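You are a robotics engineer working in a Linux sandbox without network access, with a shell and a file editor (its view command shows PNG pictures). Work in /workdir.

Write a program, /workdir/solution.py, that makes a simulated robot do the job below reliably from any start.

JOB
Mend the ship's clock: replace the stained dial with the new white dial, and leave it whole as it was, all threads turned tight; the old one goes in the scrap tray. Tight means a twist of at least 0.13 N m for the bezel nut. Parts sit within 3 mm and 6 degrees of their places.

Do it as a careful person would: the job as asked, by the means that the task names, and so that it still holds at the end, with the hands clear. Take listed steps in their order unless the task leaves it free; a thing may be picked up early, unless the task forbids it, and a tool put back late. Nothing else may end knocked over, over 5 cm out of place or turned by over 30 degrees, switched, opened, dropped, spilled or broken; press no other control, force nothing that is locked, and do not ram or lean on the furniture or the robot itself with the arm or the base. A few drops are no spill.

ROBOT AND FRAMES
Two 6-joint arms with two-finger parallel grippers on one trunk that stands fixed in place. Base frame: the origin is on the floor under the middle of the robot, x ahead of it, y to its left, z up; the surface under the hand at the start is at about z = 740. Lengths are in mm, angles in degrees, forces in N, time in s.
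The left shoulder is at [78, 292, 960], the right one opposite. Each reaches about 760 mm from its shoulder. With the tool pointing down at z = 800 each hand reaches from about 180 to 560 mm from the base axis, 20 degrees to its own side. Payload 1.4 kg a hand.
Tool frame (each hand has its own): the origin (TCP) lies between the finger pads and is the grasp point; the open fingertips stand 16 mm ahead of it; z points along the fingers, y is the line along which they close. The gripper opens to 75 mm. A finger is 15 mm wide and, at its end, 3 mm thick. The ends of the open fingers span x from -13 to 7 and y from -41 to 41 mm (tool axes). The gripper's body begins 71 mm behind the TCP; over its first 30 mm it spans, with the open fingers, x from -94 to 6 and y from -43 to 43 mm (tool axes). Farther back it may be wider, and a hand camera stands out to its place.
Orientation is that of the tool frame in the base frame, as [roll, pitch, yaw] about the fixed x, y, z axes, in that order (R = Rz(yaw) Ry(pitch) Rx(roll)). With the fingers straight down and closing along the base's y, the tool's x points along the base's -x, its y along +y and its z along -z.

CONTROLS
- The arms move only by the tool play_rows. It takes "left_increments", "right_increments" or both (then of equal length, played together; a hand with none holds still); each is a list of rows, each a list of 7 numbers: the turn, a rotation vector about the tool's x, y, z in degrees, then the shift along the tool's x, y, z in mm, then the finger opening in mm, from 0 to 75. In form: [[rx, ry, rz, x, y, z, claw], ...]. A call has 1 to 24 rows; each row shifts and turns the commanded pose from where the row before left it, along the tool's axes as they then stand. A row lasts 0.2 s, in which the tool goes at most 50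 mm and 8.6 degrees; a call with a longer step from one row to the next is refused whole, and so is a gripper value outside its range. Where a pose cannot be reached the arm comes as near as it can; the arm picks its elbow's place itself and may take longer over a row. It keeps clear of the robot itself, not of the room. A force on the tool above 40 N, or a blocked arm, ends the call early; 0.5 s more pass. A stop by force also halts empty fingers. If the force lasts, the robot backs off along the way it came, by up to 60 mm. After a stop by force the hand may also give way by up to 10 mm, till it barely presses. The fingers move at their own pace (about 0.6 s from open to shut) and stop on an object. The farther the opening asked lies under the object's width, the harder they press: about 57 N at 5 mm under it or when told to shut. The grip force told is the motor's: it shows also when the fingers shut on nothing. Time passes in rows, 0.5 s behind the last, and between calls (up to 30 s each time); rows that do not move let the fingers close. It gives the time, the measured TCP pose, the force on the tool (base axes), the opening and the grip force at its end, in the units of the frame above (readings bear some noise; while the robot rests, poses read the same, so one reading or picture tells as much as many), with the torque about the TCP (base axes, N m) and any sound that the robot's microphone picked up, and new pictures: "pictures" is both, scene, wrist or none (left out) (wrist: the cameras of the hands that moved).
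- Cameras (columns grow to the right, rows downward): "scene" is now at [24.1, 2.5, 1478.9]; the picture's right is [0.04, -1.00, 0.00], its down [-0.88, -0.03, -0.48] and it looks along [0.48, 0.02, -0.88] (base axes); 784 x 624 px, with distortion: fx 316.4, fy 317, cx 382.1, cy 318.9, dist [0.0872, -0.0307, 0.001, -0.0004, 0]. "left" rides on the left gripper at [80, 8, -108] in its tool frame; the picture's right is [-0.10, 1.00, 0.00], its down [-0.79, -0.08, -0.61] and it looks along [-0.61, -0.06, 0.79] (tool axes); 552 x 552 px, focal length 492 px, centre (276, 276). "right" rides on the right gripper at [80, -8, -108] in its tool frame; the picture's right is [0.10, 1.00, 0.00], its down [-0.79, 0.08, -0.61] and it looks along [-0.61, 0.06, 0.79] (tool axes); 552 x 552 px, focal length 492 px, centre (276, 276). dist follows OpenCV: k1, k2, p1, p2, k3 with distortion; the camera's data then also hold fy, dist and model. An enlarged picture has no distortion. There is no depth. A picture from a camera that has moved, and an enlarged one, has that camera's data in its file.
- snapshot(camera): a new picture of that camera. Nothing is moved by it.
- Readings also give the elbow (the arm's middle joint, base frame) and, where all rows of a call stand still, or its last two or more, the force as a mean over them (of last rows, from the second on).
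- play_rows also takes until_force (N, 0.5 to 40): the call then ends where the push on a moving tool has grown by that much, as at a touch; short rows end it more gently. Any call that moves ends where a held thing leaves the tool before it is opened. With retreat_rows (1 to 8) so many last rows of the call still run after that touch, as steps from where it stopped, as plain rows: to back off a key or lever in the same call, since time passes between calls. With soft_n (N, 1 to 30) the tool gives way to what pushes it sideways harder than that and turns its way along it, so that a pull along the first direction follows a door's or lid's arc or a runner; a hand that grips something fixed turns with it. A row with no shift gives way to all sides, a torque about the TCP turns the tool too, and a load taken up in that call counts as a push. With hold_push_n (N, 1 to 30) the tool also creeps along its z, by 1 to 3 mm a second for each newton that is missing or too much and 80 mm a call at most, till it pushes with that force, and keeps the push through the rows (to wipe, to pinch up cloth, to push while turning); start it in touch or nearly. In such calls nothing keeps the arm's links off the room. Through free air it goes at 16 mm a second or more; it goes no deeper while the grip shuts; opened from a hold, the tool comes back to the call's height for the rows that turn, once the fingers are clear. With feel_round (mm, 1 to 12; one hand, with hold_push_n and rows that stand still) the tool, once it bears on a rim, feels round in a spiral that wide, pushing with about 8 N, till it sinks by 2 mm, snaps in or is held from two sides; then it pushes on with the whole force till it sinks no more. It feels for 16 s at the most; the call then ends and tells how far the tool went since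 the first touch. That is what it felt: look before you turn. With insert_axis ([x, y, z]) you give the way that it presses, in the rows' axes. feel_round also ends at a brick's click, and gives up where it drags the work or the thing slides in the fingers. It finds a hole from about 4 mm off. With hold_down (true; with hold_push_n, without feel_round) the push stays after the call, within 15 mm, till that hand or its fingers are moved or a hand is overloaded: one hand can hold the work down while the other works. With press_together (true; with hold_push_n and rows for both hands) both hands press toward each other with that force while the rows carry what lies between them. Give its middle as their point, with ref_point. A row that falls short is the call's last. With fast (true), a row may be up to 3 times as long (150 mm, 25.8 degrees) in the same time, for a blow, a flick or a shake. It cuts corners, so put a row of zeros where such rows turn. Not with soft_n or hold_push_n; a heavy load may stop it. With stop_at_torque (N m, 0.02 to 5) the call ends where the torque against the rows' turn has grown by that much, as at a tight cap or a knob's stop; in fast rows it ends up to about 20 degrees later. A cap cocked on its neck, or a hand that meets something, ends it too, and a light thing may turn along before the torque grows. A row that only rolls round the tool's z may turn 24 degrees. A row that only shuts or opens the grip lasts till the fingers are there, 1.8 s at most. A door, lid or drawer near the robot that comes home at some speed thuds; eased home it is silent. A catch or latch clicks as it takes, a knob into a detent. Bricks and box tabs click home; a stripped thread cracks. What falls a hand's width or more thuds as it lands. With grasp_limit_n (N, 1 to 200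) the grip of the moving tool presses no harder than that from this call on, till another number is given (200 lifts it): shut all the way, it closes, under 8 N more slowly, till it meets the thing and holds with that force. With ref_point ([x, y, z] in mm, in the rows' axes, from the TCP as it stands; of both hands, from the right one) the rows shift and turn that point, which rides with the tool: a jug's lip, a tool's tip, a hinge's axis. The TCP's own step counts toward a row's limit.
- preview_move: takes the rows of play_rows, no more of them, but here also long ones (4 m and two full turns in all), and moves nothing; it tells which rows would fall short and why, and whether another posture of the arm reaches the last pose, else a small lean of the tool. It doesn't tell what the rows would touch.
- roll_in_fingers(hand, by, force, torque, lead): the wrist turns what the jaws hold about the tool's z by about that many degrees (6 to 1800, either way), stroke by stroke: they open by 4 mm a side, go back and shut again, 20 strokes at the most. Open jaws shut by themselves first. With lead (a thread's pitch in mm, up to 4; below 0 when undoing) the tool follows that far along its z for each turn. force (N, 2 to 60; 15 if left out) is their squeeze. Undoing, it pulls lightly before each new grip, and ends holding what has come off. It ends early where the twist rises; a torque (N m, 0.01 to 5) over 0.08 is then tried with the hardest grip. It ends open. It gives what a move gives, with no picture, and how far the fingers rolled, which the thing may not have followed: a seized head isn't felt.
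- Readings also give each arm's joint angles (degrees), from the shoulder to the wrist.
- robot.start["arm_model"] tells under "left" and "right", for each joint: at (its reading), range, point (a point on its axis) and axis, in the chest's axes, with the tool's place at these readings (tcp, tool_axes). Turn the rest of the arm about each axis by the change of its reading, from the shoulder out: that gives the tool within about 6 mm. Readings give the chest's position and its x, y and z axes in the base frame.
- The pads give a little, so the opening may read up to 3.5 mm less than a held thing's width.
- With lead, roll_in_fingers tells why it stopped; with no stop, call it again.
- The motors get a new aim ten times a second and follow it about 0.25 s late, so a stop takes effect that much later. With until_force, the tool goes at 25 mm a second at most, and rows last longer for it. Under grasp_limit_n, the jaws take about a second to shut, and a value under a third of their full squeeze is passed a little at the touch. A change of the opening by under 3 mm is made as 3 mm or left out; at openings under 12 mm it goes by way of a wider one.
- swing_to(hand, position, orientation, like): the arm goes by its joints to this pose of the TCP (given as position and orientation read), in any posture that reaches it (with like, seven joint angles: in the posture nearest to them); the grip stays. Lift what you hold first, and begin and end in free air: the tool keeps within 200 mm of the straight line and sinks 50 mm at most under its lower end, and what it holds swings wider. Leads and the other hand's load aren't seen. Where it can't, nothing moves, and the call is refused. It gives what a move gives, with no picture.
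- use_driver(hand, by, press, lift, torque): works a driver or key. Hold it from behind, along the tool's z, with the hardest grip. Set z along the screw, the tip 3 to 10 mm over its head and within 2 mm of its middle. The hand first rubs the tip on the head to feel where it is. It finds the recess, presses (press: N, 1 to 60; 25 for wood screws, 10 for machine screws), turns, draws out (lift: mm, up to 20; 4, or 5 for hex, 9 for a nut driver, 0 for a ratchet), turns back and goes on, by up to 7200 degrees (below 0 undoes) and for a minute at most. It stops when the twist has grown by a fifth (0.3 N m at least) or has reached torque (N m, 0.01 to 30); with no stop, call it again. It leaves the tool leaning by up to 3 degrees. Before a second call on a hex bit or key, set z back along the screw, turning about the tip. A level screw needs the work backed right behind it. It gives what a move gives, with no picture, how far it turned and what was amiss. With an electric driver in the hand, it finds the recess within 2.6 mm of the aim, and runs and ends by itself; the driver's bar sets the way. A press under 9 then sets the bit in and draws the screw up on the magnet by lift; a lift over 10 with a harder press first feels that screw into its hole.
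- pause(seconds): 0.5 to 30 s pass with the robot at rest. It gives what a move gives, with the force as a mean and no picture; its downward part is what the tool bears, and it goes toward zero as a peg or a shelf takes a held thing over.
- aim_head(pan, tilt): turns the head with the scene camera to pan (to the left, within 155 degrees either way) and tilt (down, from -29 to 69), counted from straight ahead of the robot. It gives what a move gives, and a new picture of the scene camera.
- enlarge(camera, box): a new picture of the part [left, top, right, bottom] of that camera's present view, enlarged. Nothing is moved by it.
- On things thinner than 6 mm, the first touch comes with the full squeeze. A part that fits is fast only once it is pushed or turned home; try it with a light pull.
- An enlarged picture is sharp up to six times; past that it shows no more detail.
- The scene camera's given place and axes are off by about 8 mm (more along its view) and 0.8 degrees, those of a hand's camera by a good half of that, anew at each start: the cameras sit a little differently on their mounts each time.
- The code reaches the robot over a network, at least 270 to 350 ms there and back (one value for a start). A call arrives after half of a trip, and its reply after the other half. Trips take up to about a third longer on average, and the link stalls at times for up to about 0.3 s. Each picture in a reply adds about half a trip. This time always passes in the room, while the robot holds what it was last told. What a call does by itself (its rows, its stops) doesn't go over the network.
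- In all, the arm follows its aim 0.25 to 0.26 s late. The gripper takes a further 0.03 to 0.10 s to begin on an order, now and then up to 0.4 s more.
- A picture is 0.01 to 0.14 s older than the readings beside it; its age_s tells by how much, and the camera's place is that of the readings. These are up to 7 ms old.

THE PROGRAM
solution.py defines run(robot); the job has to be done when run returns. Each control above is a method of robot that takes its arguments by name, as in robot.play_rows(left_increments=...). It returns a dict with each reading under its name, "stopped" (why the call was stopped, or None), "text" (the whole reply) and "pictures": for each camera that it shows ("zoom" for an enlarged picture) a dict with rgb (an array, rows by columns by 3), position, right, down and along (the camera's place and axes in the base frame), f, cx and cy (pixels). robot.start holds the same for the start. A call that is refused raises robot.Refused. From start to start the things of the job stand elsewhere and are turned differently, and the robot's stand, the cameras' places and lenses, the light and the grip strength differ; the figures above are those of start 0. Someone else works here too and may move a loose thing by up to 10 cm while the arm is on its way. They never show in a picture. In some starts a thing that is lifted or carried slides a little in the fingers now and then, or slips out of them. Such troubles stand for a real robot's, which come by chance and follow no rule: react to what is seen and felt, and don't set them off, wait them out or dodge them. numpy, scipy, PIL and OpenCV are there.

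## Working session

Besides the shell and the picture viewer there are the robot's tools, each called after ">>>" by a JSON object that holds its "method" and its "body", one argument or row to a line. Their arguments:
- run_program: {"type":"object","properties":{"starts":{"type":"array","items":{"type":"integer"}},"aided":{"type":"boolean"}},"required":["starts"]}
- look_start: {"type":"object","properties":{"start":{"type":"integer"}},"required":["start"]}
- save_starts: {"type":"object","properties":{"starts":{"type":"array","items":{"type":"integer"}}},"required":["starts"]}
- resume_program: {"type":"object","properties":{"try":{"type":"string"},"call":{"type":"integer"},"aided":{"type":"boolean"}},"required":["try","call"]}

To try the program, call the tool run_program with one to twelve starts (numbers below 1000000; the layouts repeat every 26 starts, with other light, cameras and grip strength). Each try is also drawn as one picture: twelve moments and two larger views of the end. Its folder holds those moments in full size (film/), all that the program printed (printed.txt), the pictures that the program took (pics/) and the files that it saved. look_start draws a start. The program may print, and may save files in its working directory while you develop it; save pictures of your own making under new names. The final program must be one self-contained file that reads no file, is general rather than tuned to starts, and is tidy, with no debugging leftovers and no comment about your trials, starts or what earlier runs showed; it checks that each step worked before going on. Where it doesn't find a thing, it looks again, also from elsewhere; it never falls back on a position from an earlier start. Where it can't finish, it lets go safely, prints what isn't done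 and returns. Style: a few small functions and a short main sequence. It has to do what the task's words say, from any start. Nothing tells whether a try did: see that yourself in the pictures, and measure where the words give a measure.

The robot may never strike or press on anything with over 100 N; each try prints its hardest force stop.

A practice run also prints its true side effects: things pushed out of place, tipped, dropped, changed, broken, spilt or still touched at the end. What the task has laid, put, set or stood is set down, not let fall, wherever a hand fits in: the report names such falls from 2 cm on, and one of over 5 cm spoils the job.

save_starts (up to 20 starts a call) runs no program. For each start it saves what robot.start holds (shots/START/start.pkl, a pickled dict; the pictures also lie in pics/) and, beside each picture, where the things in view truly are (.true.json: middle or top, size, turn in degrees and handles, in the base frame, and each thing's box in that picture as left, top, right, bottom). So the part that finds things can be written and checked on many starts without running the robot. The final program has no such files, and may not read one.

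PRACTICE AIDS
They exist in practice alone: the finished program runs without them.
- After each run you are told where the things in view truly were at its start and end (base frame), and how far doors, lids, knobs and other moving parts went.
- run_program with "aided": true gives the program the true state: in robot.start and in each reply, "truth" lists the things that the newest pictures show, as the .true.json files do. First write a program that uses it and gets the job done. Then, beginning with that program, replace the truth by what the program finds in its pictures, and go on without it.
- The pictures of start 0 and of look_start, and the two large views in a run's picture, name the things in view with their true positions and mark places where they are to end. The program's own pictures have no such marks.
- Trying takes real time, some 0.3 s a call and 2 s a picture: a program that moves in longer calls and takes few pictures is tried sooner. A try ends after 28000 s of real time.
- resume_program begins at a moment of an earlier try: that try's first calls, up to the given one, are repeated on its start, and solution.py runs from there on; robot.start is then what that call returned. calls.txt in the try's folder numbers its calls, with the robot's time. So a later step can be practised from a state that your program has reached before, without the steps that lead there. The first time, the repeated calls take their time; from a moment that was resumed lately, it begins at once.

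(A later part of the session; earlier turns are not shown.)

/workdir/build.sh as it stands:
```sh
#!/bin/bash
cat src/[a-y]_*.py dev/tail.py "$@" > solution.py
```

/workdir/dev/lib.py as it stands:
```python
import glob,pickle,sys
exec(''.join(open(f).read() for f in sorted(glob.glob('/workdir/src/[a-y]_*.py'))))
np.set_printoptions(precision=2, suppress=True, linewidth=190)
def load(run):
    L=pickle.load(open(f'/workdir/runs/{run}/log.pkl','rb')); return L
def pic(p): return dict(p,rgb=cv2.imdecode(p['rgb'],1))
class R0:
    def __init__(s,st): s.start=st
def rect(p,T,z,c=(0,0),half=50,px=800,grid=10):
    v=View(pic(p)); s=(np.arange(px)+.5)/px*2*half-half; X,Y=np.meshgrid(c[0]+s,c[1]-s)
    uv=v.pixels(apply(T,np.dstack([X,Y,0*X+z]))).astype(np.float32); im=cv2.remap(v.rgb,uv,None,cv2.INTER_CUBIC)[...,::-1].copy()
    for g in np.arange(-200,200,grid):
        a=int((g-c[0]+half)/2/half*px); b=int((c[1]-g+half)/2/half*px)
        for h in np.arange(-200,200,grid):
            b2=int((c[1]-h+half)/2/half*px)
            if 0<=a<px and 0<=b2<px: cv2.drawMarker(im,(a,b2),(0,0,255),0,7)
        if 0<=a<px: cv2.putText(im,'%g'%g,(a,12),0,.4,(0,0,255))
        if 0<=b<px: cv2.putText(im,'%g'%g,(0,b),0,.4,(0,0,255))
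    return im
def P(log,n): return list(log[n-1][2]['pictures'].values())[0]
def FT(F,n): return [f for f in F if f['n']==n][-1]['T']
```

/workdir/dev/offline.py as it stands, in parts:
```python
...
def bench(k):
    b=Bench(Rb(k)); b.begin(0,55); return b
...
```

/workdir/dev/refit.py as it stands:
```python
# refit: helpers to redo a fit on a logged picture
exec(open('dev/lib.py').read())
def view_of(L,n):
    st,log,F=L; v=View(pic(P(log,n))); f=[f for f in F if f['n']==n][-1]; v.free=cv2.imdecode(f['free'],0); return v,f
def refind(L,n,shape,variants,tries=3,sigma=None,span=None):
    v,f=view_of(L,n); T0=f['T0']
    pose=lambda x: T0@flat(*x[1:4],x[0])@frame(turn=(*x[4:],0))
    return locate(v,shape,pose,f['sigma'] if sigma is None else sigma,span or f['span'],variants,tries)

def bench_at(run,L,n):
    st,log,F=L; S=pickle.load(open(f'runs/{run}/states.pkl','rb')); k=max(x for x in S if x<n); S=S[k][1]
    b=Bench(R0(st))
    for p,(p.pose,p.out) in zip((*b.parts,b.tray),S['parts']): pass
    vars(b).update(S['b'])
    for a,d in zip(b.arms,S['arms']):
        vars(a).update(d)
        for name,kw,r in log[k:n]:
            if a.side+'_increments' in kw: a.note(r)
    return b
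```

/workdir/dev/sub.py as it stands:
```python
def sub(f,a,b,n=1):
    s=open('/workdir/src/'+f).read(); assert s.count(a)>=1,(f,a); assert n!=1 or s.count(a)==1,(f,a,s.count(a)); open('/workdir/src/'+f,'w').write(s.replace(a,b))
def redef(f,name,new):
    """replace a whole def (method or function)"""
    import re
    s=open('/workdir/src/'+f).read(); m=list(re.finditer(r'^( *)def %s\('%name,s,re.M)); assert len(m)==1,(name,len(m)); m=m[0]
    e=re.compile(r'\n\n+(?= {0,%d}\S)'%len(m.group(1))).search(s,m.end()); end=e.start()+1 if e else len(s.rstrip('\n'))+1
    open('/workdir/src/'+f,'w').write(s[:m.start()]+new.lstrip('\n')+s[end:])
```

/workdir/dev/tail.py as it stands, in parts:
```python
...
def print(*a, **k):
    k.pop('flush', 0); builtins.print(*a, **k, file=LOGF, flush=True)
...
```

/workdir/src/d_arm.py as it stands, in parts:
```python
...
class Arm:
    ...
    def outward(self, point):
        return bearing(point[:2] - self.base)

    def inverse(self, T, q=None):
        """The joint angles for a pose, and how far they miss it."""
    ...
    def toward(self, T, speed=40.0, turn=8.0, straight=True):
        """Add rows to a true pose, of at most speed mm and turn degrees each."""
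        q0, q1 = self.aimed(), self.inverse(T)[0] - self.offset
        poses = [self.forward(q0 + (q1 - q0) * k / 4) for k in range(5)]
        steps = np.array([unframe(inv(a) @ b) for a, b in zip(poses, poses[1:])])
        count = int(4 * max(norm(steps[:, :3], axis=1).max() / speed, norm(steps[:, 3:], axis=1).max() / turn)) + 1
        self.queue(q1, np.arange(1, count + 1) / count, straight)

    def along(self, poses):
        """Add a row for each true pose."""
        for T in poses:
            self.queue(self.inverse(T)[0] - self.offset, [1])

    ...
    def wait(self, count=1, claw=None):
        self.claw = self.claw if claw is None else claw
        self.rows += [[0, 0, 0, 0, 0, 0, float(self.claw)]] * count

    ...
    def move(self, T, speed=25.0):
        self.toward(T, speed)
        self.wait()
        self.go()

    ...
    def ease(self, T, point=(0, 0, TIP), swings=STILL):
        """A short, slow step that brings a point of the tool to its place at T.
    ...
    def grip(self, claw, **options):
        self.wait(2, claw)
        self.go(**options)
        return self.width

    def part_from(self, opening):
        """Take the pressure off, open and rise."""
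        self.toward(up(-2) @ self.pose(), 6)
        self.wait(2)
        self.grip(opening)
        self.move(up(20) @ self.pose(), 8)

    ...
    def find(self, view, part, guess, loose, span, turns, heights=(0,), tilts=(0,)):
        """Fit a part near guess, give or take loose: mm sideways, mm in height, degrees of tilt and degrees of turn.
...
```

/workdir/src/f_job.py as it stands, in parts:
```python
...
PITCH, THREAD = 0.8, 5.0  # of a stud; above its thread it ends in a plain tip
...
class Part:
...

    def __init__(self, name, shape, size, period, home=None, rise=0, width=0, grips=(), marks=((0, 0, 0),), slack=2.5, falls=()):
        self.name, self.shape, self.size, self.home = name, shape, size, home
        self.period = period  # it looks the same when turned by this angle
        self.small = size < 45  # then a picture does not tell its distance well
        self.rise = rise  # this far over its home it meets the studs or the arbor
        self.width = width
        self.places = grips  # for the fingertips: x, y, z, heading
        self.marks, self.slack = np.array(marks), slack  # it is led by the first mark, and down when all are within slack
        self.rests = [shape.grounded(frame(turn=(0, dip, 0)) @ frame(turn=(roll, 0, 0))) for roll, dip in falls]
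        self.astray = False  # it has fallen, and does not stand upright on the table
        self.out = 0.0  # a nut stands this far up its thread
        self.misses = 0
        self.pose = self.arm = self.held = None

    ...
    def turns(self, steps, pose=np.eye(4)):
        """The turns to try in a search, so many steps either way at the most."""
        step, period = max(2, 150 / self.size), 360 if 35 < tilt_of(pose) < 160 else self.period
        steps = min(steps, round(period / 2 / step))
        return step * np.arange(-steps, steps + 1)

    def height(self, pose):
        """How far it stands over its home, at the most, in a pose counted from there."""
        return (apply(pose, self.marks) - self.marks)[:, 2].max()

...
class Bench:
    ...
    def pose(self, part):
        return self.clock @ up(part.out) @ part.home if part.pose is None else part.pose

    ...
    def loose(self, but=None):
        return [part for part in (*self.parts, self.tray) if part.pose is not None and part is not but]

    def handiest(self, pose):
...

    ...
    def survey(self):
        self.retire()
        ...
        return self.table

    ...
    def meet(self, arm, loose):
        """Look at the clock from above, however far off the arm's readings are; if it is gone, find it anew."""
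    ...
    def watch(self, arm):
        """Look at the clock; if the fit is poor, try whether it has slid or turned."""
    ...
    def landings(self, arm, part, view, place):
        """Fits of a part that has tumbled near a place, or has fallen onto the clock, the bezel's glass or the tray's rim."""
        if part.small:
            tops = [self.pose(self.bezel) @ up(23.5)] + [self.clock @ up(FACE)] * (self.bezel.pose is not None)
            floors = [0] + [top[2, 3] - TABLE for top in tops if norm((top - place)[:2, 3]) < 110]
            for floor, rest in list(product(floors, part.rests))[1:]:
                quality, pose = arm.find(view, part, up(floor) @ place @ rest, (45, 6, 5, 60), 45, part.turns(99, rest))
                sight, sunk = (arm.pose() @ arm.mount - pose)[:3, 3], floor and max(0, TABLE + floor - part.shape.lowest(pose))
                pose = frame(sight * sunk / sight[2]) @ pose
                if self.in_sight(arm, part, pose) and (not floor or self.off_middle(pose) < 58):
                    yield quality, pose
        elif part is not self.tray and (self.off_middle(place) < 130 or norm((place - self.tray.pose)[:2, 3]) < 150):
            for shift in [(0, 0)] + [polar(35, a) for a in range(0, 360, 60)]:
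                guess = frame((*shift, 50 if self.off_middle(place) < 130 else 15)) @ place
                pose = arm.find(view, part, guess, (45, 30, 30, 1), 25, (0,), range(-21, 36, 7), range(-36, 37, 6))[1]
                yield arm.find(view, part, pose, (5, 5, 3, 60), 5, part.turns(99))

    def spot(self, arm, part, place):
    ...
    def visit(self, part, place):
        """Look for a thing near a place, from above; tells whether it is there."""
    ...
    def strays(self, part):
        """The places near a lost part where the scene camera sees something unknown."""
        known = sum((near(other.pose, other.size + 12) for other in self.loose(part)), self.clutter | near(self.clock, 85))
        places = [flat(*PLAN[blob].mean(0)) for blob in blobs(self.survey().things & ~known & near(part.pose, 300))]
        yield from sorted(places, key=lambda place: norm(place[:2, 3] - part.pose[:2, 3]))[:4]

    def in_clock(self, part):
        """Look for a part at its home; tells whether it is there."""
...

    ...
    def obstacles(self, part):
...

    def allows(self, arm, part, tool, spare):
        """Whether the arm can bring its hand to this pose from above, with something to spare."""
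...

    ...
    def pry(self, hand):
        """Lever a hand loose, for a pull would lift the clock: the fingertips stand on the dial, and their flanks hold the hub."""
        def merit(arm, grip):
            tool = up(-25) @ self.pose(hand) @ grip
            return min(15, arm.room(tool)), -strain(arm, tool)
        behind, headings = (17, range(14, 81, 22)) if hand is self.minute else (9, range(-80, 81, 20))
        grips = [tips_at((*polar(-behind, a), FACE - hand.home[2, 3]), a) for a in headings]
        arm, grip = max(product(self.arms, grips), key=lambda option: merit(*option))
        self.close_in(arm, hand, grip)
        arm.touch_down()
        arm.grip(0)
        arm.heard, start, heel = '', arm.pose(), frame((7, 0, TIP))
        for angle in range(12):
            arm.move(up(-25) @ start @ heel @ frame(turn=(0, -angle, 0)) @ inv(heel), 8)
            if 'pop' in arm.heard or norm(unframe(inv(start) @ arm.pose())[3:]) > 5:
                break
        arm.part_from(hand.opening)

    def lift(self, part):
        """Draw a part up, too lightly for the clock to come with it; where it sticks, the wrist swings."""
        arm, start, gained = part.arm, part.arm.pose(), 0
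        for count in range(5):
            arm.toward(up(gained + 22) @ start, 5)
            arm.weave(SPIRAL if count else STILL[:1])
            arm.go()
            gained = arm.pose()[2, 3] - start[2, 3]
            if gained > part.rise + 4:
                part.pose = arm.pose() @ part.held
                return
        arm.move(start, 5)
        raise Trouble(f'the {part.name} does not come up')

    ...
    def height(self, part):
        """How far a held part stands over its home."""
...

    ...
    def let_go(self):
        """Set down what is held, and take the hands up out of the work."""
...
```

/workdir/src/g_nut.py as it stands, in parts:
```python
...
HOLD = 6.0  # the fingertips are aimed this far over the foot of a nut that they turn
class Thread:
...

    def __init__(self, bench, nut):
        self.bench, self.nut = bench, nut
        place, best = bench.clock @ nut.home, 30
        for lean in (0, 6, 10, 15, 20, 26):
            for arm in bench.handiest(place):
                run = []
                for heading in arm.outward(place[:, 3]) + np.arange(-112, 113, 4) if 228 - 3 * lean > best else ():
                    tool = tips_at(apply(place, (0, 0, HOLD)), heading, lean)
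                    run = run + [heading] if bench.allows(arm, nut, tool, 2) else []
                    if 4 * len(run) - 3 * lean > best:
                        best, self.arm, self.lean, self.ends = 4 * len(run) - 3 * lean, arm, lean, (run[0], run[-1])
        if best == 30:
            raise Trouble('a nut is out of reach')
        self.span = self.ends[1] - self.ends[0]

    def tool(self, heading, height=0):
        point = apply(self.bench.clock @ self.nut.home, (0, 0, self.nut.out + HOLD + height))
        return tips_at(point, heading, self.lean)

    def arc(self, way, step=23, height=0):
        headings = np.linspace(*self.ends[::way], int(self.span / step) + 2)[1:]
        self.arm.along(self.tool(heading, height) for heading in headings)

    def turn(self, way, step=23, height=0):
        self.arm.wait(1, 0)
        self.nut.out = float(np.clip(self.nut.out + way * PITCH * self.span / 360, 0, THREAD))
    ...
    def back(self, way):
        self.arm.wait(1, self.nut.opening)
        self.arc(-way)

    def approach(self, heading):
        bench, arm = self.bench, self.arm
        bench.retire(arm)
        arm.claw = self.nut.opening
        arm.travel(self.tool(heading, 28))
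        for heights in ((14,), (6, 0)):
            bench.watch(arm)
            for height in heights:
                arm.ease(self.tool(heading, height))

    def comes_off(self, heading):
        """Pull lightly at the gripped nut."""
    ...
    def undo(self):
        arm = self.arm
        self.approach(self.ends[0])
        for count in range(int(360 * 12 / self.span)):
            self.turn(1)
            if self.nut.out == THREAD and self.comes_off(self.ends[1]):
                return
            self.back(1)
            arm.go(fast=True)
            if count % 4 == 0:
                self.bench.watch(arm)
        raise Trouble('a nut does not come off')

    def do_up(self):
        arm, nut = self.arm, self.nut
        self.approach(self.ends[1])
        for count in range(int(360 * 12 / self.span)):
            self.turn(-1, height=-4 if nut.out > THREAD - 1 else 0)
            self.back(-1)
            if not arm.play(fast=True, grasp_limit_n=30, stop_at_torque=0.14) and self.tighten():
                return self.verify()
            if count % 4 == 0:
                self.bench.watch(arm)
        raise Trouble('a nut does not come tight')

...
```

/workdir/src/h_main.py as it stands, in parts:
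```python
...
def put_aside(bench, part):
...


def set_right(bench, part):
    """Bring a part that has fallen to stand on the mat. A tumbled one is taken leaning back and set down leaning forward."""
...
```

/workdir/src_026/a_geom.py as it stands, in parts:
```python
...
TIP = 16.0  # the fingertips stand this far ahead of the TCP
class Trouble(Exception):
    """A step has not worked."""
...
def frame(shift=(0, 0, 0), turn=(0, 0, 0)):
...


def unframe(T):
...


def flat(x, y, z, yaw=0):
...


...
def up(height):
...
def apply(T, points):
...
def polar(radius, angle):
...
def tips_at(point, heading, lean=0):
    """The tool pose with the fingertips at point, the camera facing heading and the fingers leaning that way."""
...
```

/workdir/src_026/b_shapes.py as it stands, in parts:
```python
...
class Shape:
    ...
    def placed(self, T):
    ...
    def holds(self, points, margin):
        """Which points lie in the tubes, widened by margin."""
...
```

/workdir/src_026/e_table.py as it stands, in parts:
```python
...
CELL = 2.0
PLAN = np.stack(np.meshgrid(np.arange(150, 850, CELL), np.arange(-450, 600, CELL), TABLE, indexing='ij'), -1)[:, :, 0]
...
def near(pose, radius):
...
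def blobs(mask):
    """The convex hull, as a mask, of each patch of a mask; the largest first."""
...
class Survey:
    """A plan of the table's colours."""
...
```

View /workdir/tmp/a.png

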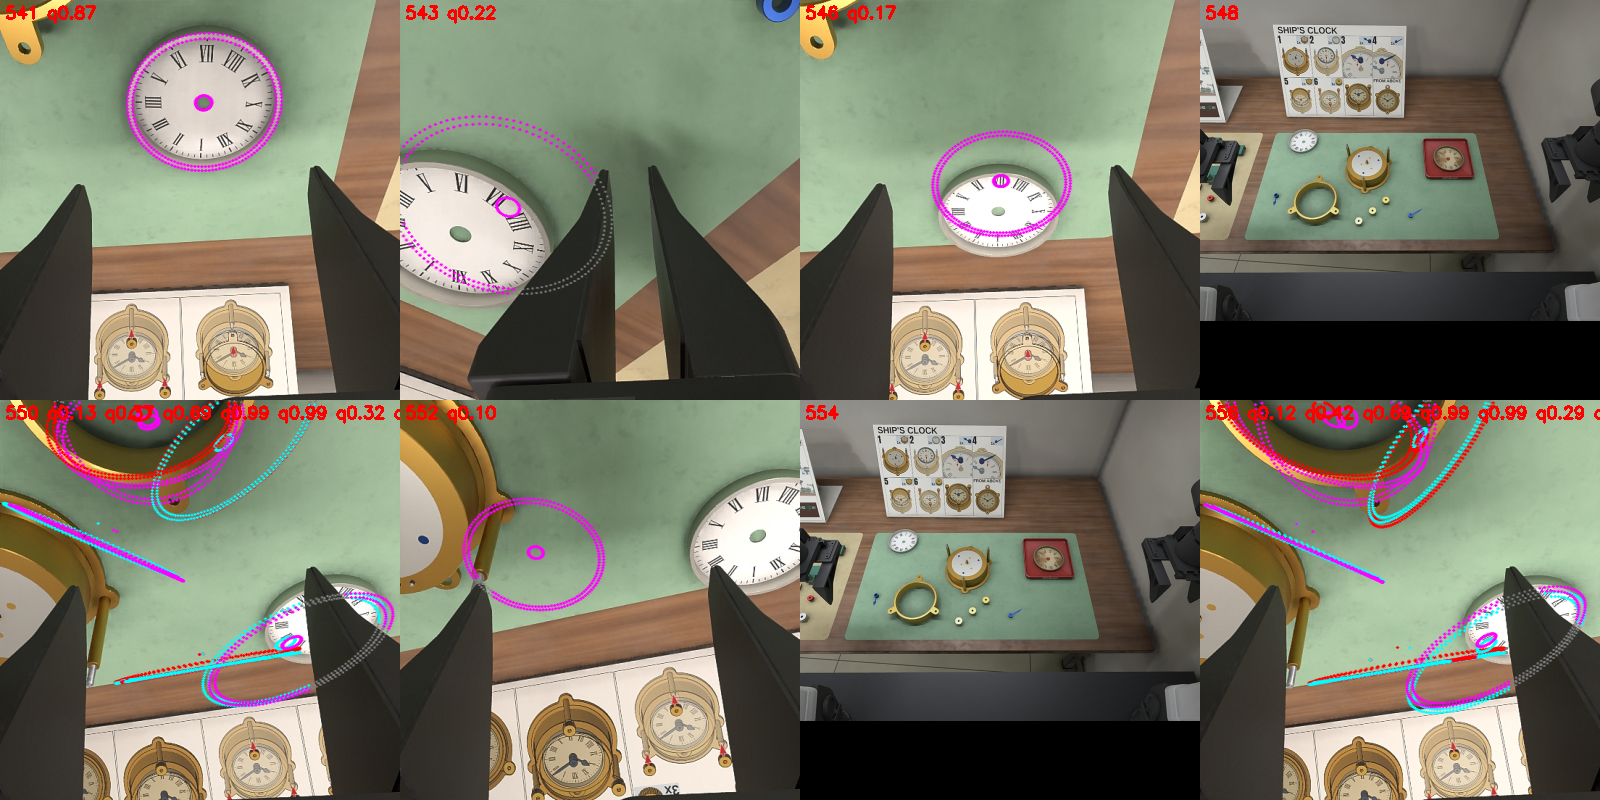

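```bash
cd /workdir; cat > dev/thr.py <<'E'
exec(open('dev/refit.py').read())
for run in sys.argv[1:]:
    L=load(run); S=pickle.load(open(f'runs/{run}/states.pkl','rb')); k=min(S); b=bench_at(run,L,k+1); S=S[k][1]
    b.table=Survey.__new__(Survey); vars(b.table).update(S['table'])
    print(run,unframe(b.clock),[a.offset for a in b.arms])
    for nut in b.nuts:
        place=b.clock@nut.home; print(' nut',place[:2,3])
        for arm in b.arms:
            o=[]
            for lean in (0,6,10,15,20,26,32,38):
                for spare in (2,):
                    run_=[];best=[]
                    for heading in arm.outward(place[:,3])+np.arange(-112,113,4):
                        tool=tips_at(apply(place,(0,0,HOLD)),heading,lean)
                        run_=run_+[heading] if b.allows(arm,nut,tool,spare) else []
                        if len(run_)>len(best): best=run_
                    el=arm.inverse(tips_at(apply(place,(0,0,HOLD)),arm.outward(place[:,3]),lean))[0][2]-arm.offset[2]
                    o.append('%d:%d(e%.0f)'%(lean,4*len(best),el))
            print('   ',arm.side,' '.join(o))
E
python dev/thr.py 027_start16 027_start1 027_start17
```

```text
027_start16 [491.14  71.82 740.    -0.    -0.   -93.77] [array([ 0.91, -0.37,  0.46, -1.24,  1.79,  0.61]), array([-0.02,  1.02, -1.56,  0.83,  0.51,  0.27])]
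 nut [522.52   8.13]
    left 0:0(e25) 6:0(e25) 10:0(e25) 15:0(e13) 20:60(e46) 26:108(e63) 32:132(e76) 38:140(e87)
    right 0:0(e27) 6:0(e27) 10:0(e27) 15:0(e27) 20:0(e41) 26:100(e61) 32:124(e74) 38:132(e85)
 nut [530.61 130.84]
    left 0:32(e25) 6:44(e28) 10:228(e47) 15:196(e61) 20:188(e72) 26:180(e84) 32:180(e93) 38:172(e102)
    right 0:0(e27) 6:0(e27) 10:0(e27) 15:0(e27) 20:0(e27) 26:0(e27) 32:0(e27) 38:12(e41)
 nut [420.29  76.49]
    left 0:228(e66) 6:228(e77) 10:228(e84) 15:228(e92) 20:224(e100) 26:220(e108) 32:212(e116) 38:204(e124)
    right 0:4(e27) 6:0(e27) 10:0(e25) 15:112(e50) 20:148(e64) 26:156(e77) 32:156(e88) 38:164(e98)
027_start1 [ 489.66   62.75  740.     -0.     -0.   -110.21] [array([ 0.77,  0.46, -1.  , -1.29,  1.01,  1.27]), array([ 0.62, -0.5 ,  0.69, -1.91,  2.58,  0.73])]
 nut [501.74  -7.21]
    left 0:0(e26) 6:0(e26) 10:0(e26) 15:0(e34) 20:100(e54) 26:132(e69) 32:140(e81) 38:148(e91)
    right 0:0(e24) 6:0(e24) 10:0(e24) 15:4(e41) 20:116(e57) 26:140(e71) 32:148(e83) 38:148(e92)
 nut [544.21 108.2 ]
    left 0:4(e26) 6:0(e26) 10:0(e25) 15:108(e50) 20:140(e64) 26:156(e77) 32:156(e88) 38:164(e97)
    right 0:0(e24) 6:0(e24) 10:0(e24) 15:0(e24) 20:0(e24) 26:0(e24) 32:0(e24) 38:28(e43)
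 nut [423.03  87.28]
    left 0:228(e69) 6:228(e80) 10:228(e87) 15:228(e95) 20:224(e102) 26:216(e111) 32:208(e118) 38:200(e126)
    right 0:0(e24) 6:0(e24) 10:0(e24) 15:0(e40) 20:116(e57) 26:140(e71) 32:148(e82) 38:148(e92)
027_start17 [ 480.96   88.74  740.     -0.     -0.   -140.72] [array([-0.54,  1.18, -1.75,  3.31,  1.18, -0.63]), array([ 1.12, -3.69,  6.96, -5.14, -0.8 ,  2.04])]
 nut [455.84  22.33]
    left 0:56(e26) 6:228(e48) 10:228(e60) 15:228(e71) 20:224(e81) 26:204(e92) 32:196(e101) 38:188(e109)
    right 0:8(e18) 6:0(e18) 10:0(e32) 15:124(e49) 20:148(e61) 26:156(e73) 32:164(e83) 38:164(e93)
 nut [551.03 100.19]
    left 0:0(e27) 6:0(e27) 10:0(e27) 15:44(e43) 20:124(e60) 26:140(e74) 32:148(e85) 38:156(e95)
    right 0:0(e18) 6:0(e18) 10:0(e18) 15:0(e18) 20:0(e18) 26:0(e18) 32:0(e18) 38:0(e37)
 nut [436.01 143.7 ]
    left 0:228(e76) 6:228(e86) 10:228(e92) 15:228(e100) 20:224(e107) 26:216(e115) 32:212(e123) 38:204(e130)
    right 0:0(e18) 6:0(e18) 10:0(e18) 15:0(e18) 20:0(e18) 26:0(e34) 32:76(e53) 38:100(e66)
```

```bash
cd /workdir; cp -r src src_027; python - <<'E'
exec(open('dev/sub.py').read())
# pry
sub('f_job.py',"""        arm.heard, start, heel = '', arm.pose(), frame((7, 0, TIP))
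        for angle in range(12):
            arm.move(up(-25) @ start @ heel @ frame(turn=(0, -angle, 0)) @ inv(heel), 8)
            if 'pop' in arm.heard or norm(unframe(inv(start) @ arm.pose())[3:]) > 5:
                break
        arm.part_from(hand.opening)
""","""        start, heel = arm.pose(), frame((7, 0, TIP))
        for angle in range(0, 13, 2):
            arm.move(up(-25) @ start @ heel @ frame(turn=(0, -angle, 0)) @ inv(heel), 8)
            if unframe(inv(start) @ arm.pose())[4] < -4:
                break
        arm.grip(hand.opening)
        arm.part_from(hand.opening)
""")
# lift
sub('f_job.py',"""            arm.toward(up(gained + 22) @ start, 5)
""","""            upright = frame(turn=0.7 * unframe(inv(arm.pose()) @ start)[3:])
            arm.toward(up(gained + 22) @ start @ upright, 5)
""")
# landings
sub('f_job.py',"""                yield arm.find(view, part, pose, (5, 5, 3, 60), 5, part.turns(99))
""","""                quality, pose = arm.find(view, part, pose, (5, 5, 3, 60), 5, part.turns(99))
                eye, rim = (inv(pose) @ arm.pose() @ arm.mount)[:3, 3], apply(up(-8) @ pose, part.shape.edges[:, :3])
                if eye[2] > 0.4 * norm(eye) and self.obstacles(part).holds(rim, 8).any():
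                    yield quality, pose
""")
sub('f_job.py',"""        places = [flat(*PLAN[blob].mean(0)) for blob in blobs(self.survey().things & ~known & near(part.pose, 300))]
""","""        places = [flat(*PLAN[blob].mean(0)) for blob in blobs(self.survey().things & ~known & near(part.pose, 300))
                  if part.small or blob.sum() * CELL ** 2 > 1200]
""")
redef('f_job.py','seek','''
    def search(self, part):
        """Look for a thing at its home, where it last was, on the clock, where the scene camera sees something, and round about."""
        last = part.pose = self.pose(part)
        off = norm((last - self.clock)[:2, 3])
        close = [last] + [self.clock] * bool(off < 130)
        round_about = [frame((*polar(radius, a), 0)) @ last for radius in (80, 150) for a in range(0, 360, 4800 // radius)]
        return ((off < 85 and self.in_clock(part))
                or any(self.visit(part, place) for places in (close, self.strays(part), round_about) for place in places))

    def seek(self, part):
        if not self.search(part):
            raise Trouble(f'the {part.name} is lost')
''')
# thread
redef('g_nut.py','__init__','''
    def __init__(self, bench, nut):
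        self.bench, self.nut, self.sag = bench, nut, 0
        place, best = bench.clock @ nut.home, -99
        for lean in (0, 6, 10, 15, 20, 26, 32):
            for arm in bench.handiest(place):
                run = []
                for heading in arm.outward(place[:, 3]) + np.arange(-112, 113, 4) if 228 - 3 * lean > best else ():
                    tool = tips_at(apply(place, (0, 0, HOLD)), heading, lean)
                    run = run + [heading] if bench.allows(arm, nut, tool, 2) else []
                    if len(run) > 15 and 4 * len(run) - 3 * lean > best:
                        best, self.arm, self.lean, self.ends = 4 * len(run) - 3 * lean, arm, lean, (run[0], run[-1])
        if best == -99:
            raise Trouble('a nut is out of reach')
        self.span = self.ends[1] - self.ends[0]
''')
redef('g_nut.py','tool','''
    def tool(self, heading, height=0):
        height += self.nut.out + HOLD + self.lean / 15 + self.sag
        return tips_at(apply(self.bench.clock @ self.nut.home, (0, 0, height)), heading, self.lean)

    def level(self):
        """Aim higher or lower from now on, if the hand has left its height."""
        miss = apply(self.tool(0, -self.sag) - self.arm.pose(), (0, 0, TIP))[2]
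        self.sag = np.clip(self.sag + 0.5 * miss, -8, 8)
''')
redef('g_nut.py','arc','''
    def arc(self, way, height):
        headings = np.linspace(*self.ends[::way], int(self.span / 23) + 2)[1:]
        self.arm.along([self.tool(heading, height) for heading in headings] + [self.tool(headings[-1])])
''')
redef('g_nut.py','turn','''
    def turn(self, way, height=0):
        self.arm.wait(1, 0)
        self.nut.out = float(np.clip(self.nut.out + way * PITCH * self.span / 360, 0, THREAD))
        self.arc(way, height)
''')
sub('g_nut.py',"self.arc(-way)","self.arc(-way, 3)")
sub('g_nut.py',"""                arm.ease(self.tool(heading, height))
""","""                arm.ease(self.tool(heading, height))
        self.sag = 0.6 * ((arm.aim - arm.read)[2, 3] + 2)
""")
sub('g_nut.py',"""            if count % 4 == 0:
                self.bench.watch(arm)
""","""            if count % 4 == 0:
                self.bench.watch(arm)
            self.level()
""",2)
sub('g_nut.py',"self.turn(-1, height=-4","self.turn(-1, -4")
# attempt
redef('h_main.py','attempt','''
def take_stock(bench, part):
    """Find the clock and the other loose things anew, and clear away those that crowd a part."""
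    bench.meet(bench.handiest(bench.clock)[0], (3, 3))
    for other in sorted(bench.loose(part), key=lambda other: -other.size):
        if bench.search(other) and other not in (bench.tray, bench.old) and None not in (part.pose, other.pose):
            if other.shape.placed(other.pose).holds(apply(part.pose, part.shape.edges[:, :3]), 30).any():
                put_aside(bench, other)


def attempt(bench, step, part):
    """Do a step. After a mishap, set down what is held, find the part and try again."""
    for count in range(7):
        try:
            if count:
                bench.let_go()
                if count in (2, 5):
                    take_stock(bench, part)
                bench.seek(part)
            set_right(bench, part)
            return step(bench, part)
        except (Trouble, bench.robot.Refused) as trouble:
            print(f'{step.__name__}: {trouble}')
    raise Trouble(f'{step.__name__} has failed for the {part.name}')
''')
E
sed -n 1,70p src/g_nut.py
```

```text
# ---------------------------------------------------------------- the nuts

HOLD = 6.0  # the fingertips are aimed this far over the foot of a nut that they turn


class Thread:
    """A nut on its stud, and the strokes of the hand that turns it. Way 1 undoes it, way -1 does it up."""

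    def __init__(self, bench, nut):
        self.bench, self.nut, self.sag = bench, nut, 0
        place, best = bench.clock @ nut.home, -99
        for lean in (0, 6, 10, 15, 20, 26, 32):
            for arm in bench.handiest(place):
                run = []
                for heading in arm.outward(place[:, 3]) + np.arange(-112, 113, 4) if 228 - 3 * lean > best else ():
                    tool = tips_at(apply(place, (0, 0, HOLD)), heading, lean)
                    run = run + [heading] if bench.allows(arm, nut, tool, 2) else []
                    if len(run) > 15 and 4 * len(run) - 3 * lean > best:
                        best, self.arm, self.lean, self.ends = 4 * len(run) - 3 * lean, arm, lean, (run[0], run[-1])
        if best == -99:
            raise Trouble('a nut is out of reach')
        self.span = self.ends[1] - self.ends[0]

    def tool(self, heading, height=0):
        height += self.nut.out + HOLD + self.lean / 15 + self.sag
        return tips_at(apply(self.bench.clock @ self.nut.home, (0, 0, height)), heading, self.lean)

    def level(self):
        """Aim higher or lower from now on, if the hand has left its height."""
        miss = apply(self.tool(0, -self.sag) - self.arm.pose(), (0, 0, TIP))[2]
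        self.sag = np.clip(self.sag + 0.5 * miss, -8, 8)

    def arc(self, way, height):
        headings = np.linspace(*self.ends[::way], int(self.span / 23) + 2)[1:]
        self.arm.along([self.tool(heading, height) for heading in headings] + [self.tool(headings[-1])])

    def turn(self, way, height=0):
        self.arm.wait(1, 0)
        self.nut.out = float(np.clip(self.nut.out + way * PITCH * self.span / 360, 0, THREAD))
        self.arc(way, height)

    def back(self, way):
        self.arm.wait(1, self.nut.opening)
        self.arc(-way, 3)

    def approach(self, heading):
        bench, arm = self.bench, self.arm
        bench.retire(arm)
        arm.claw = self.nut.opening
        arm.travel(self.tool(heading, 28))
        for heights in ((14,), (6, 0)):
            bench.watch(arm)
            for height in heights:
                arm.ease(self.tool(heading, height))
        self.sag = 0.6 * ((arm.aim - arm.read)[2, 3] + 2)

    def comes_off(self, heading):
        """Pull lightly at the gripped nut."""
        arm = self.arm
        arm.go(fast=True)
        before = arm.pose()
        arm.along(self.tool(heading, height) for height in (5, 10, 13, 13))
        arm.go()
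        if arm.pose()[2, 3] - before[2, 3] > 4:
            self.nut.arm, self.nut.held = arm, inv(before) @ self.bench.pose(self.nut)
            return True
        arm.along([self.tool(heading)])
        return False

    def undo(self):
```

```bash
cd /workdir; python - <<'E'
exec(open('dev/sub.py').read())
redef('h_main.py','take_stock','''
def take_stock(bench, part):
    """Find the clock and the other loose things anew, and clear away those that crowd a part."""
    bench.meet(bench.handiest(bench.clock)[0], (3, 3))
    edges = apply(bench.pose(part), part.shape.edges[:, :3])
    for other in sorted(bench.loose(part), key=lambda other: -other.size):
        if bench.search(other) and other in bench.loose() and other not in (bench.tray, bench.old):
            if other.shape.placed(other.pose).holds(edges, 30).any():
                put_aside(bench, other)
''')
E
(python dev/fake.py 16 1 & python dev/fake.py 17 6; wait) 2>&1 | cut -c1-250
```

```text
== 17 bezel0 minul0 hourl8 stair24 whitl0 hourl8 minul0 bezel0 bezel16 bezel24 bezel0   calls 281 pics 180 sim 904 cpu 48
== 6 bezel0 minul0 hourr0 stair0 whitl0 hourr0 minul0 bezel0 bezel0 bezel0 bezel0   calls 304 pics 185 sim 948 cpu 22
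== 16 bezel0 minul8 hourl0 stair24 whitl0 hourl0 minul8 bezel0 bezel24 bezel16 bezel0   calls 284 pics 180 sim 915 cpu 55
== 1 bezel0 minul8 hourl0 stail24 whitl0 hourl0 minul8 bezel0 bezer24 bezel16 bezel0   calls 291 pics 181 sim 928 cpu 60
```

```bash
cd /workdir; ./build.sh dev/x0.py dev/x2.py; python -c "import solution"; cp -r src src_028
```

```text
(no output)
```

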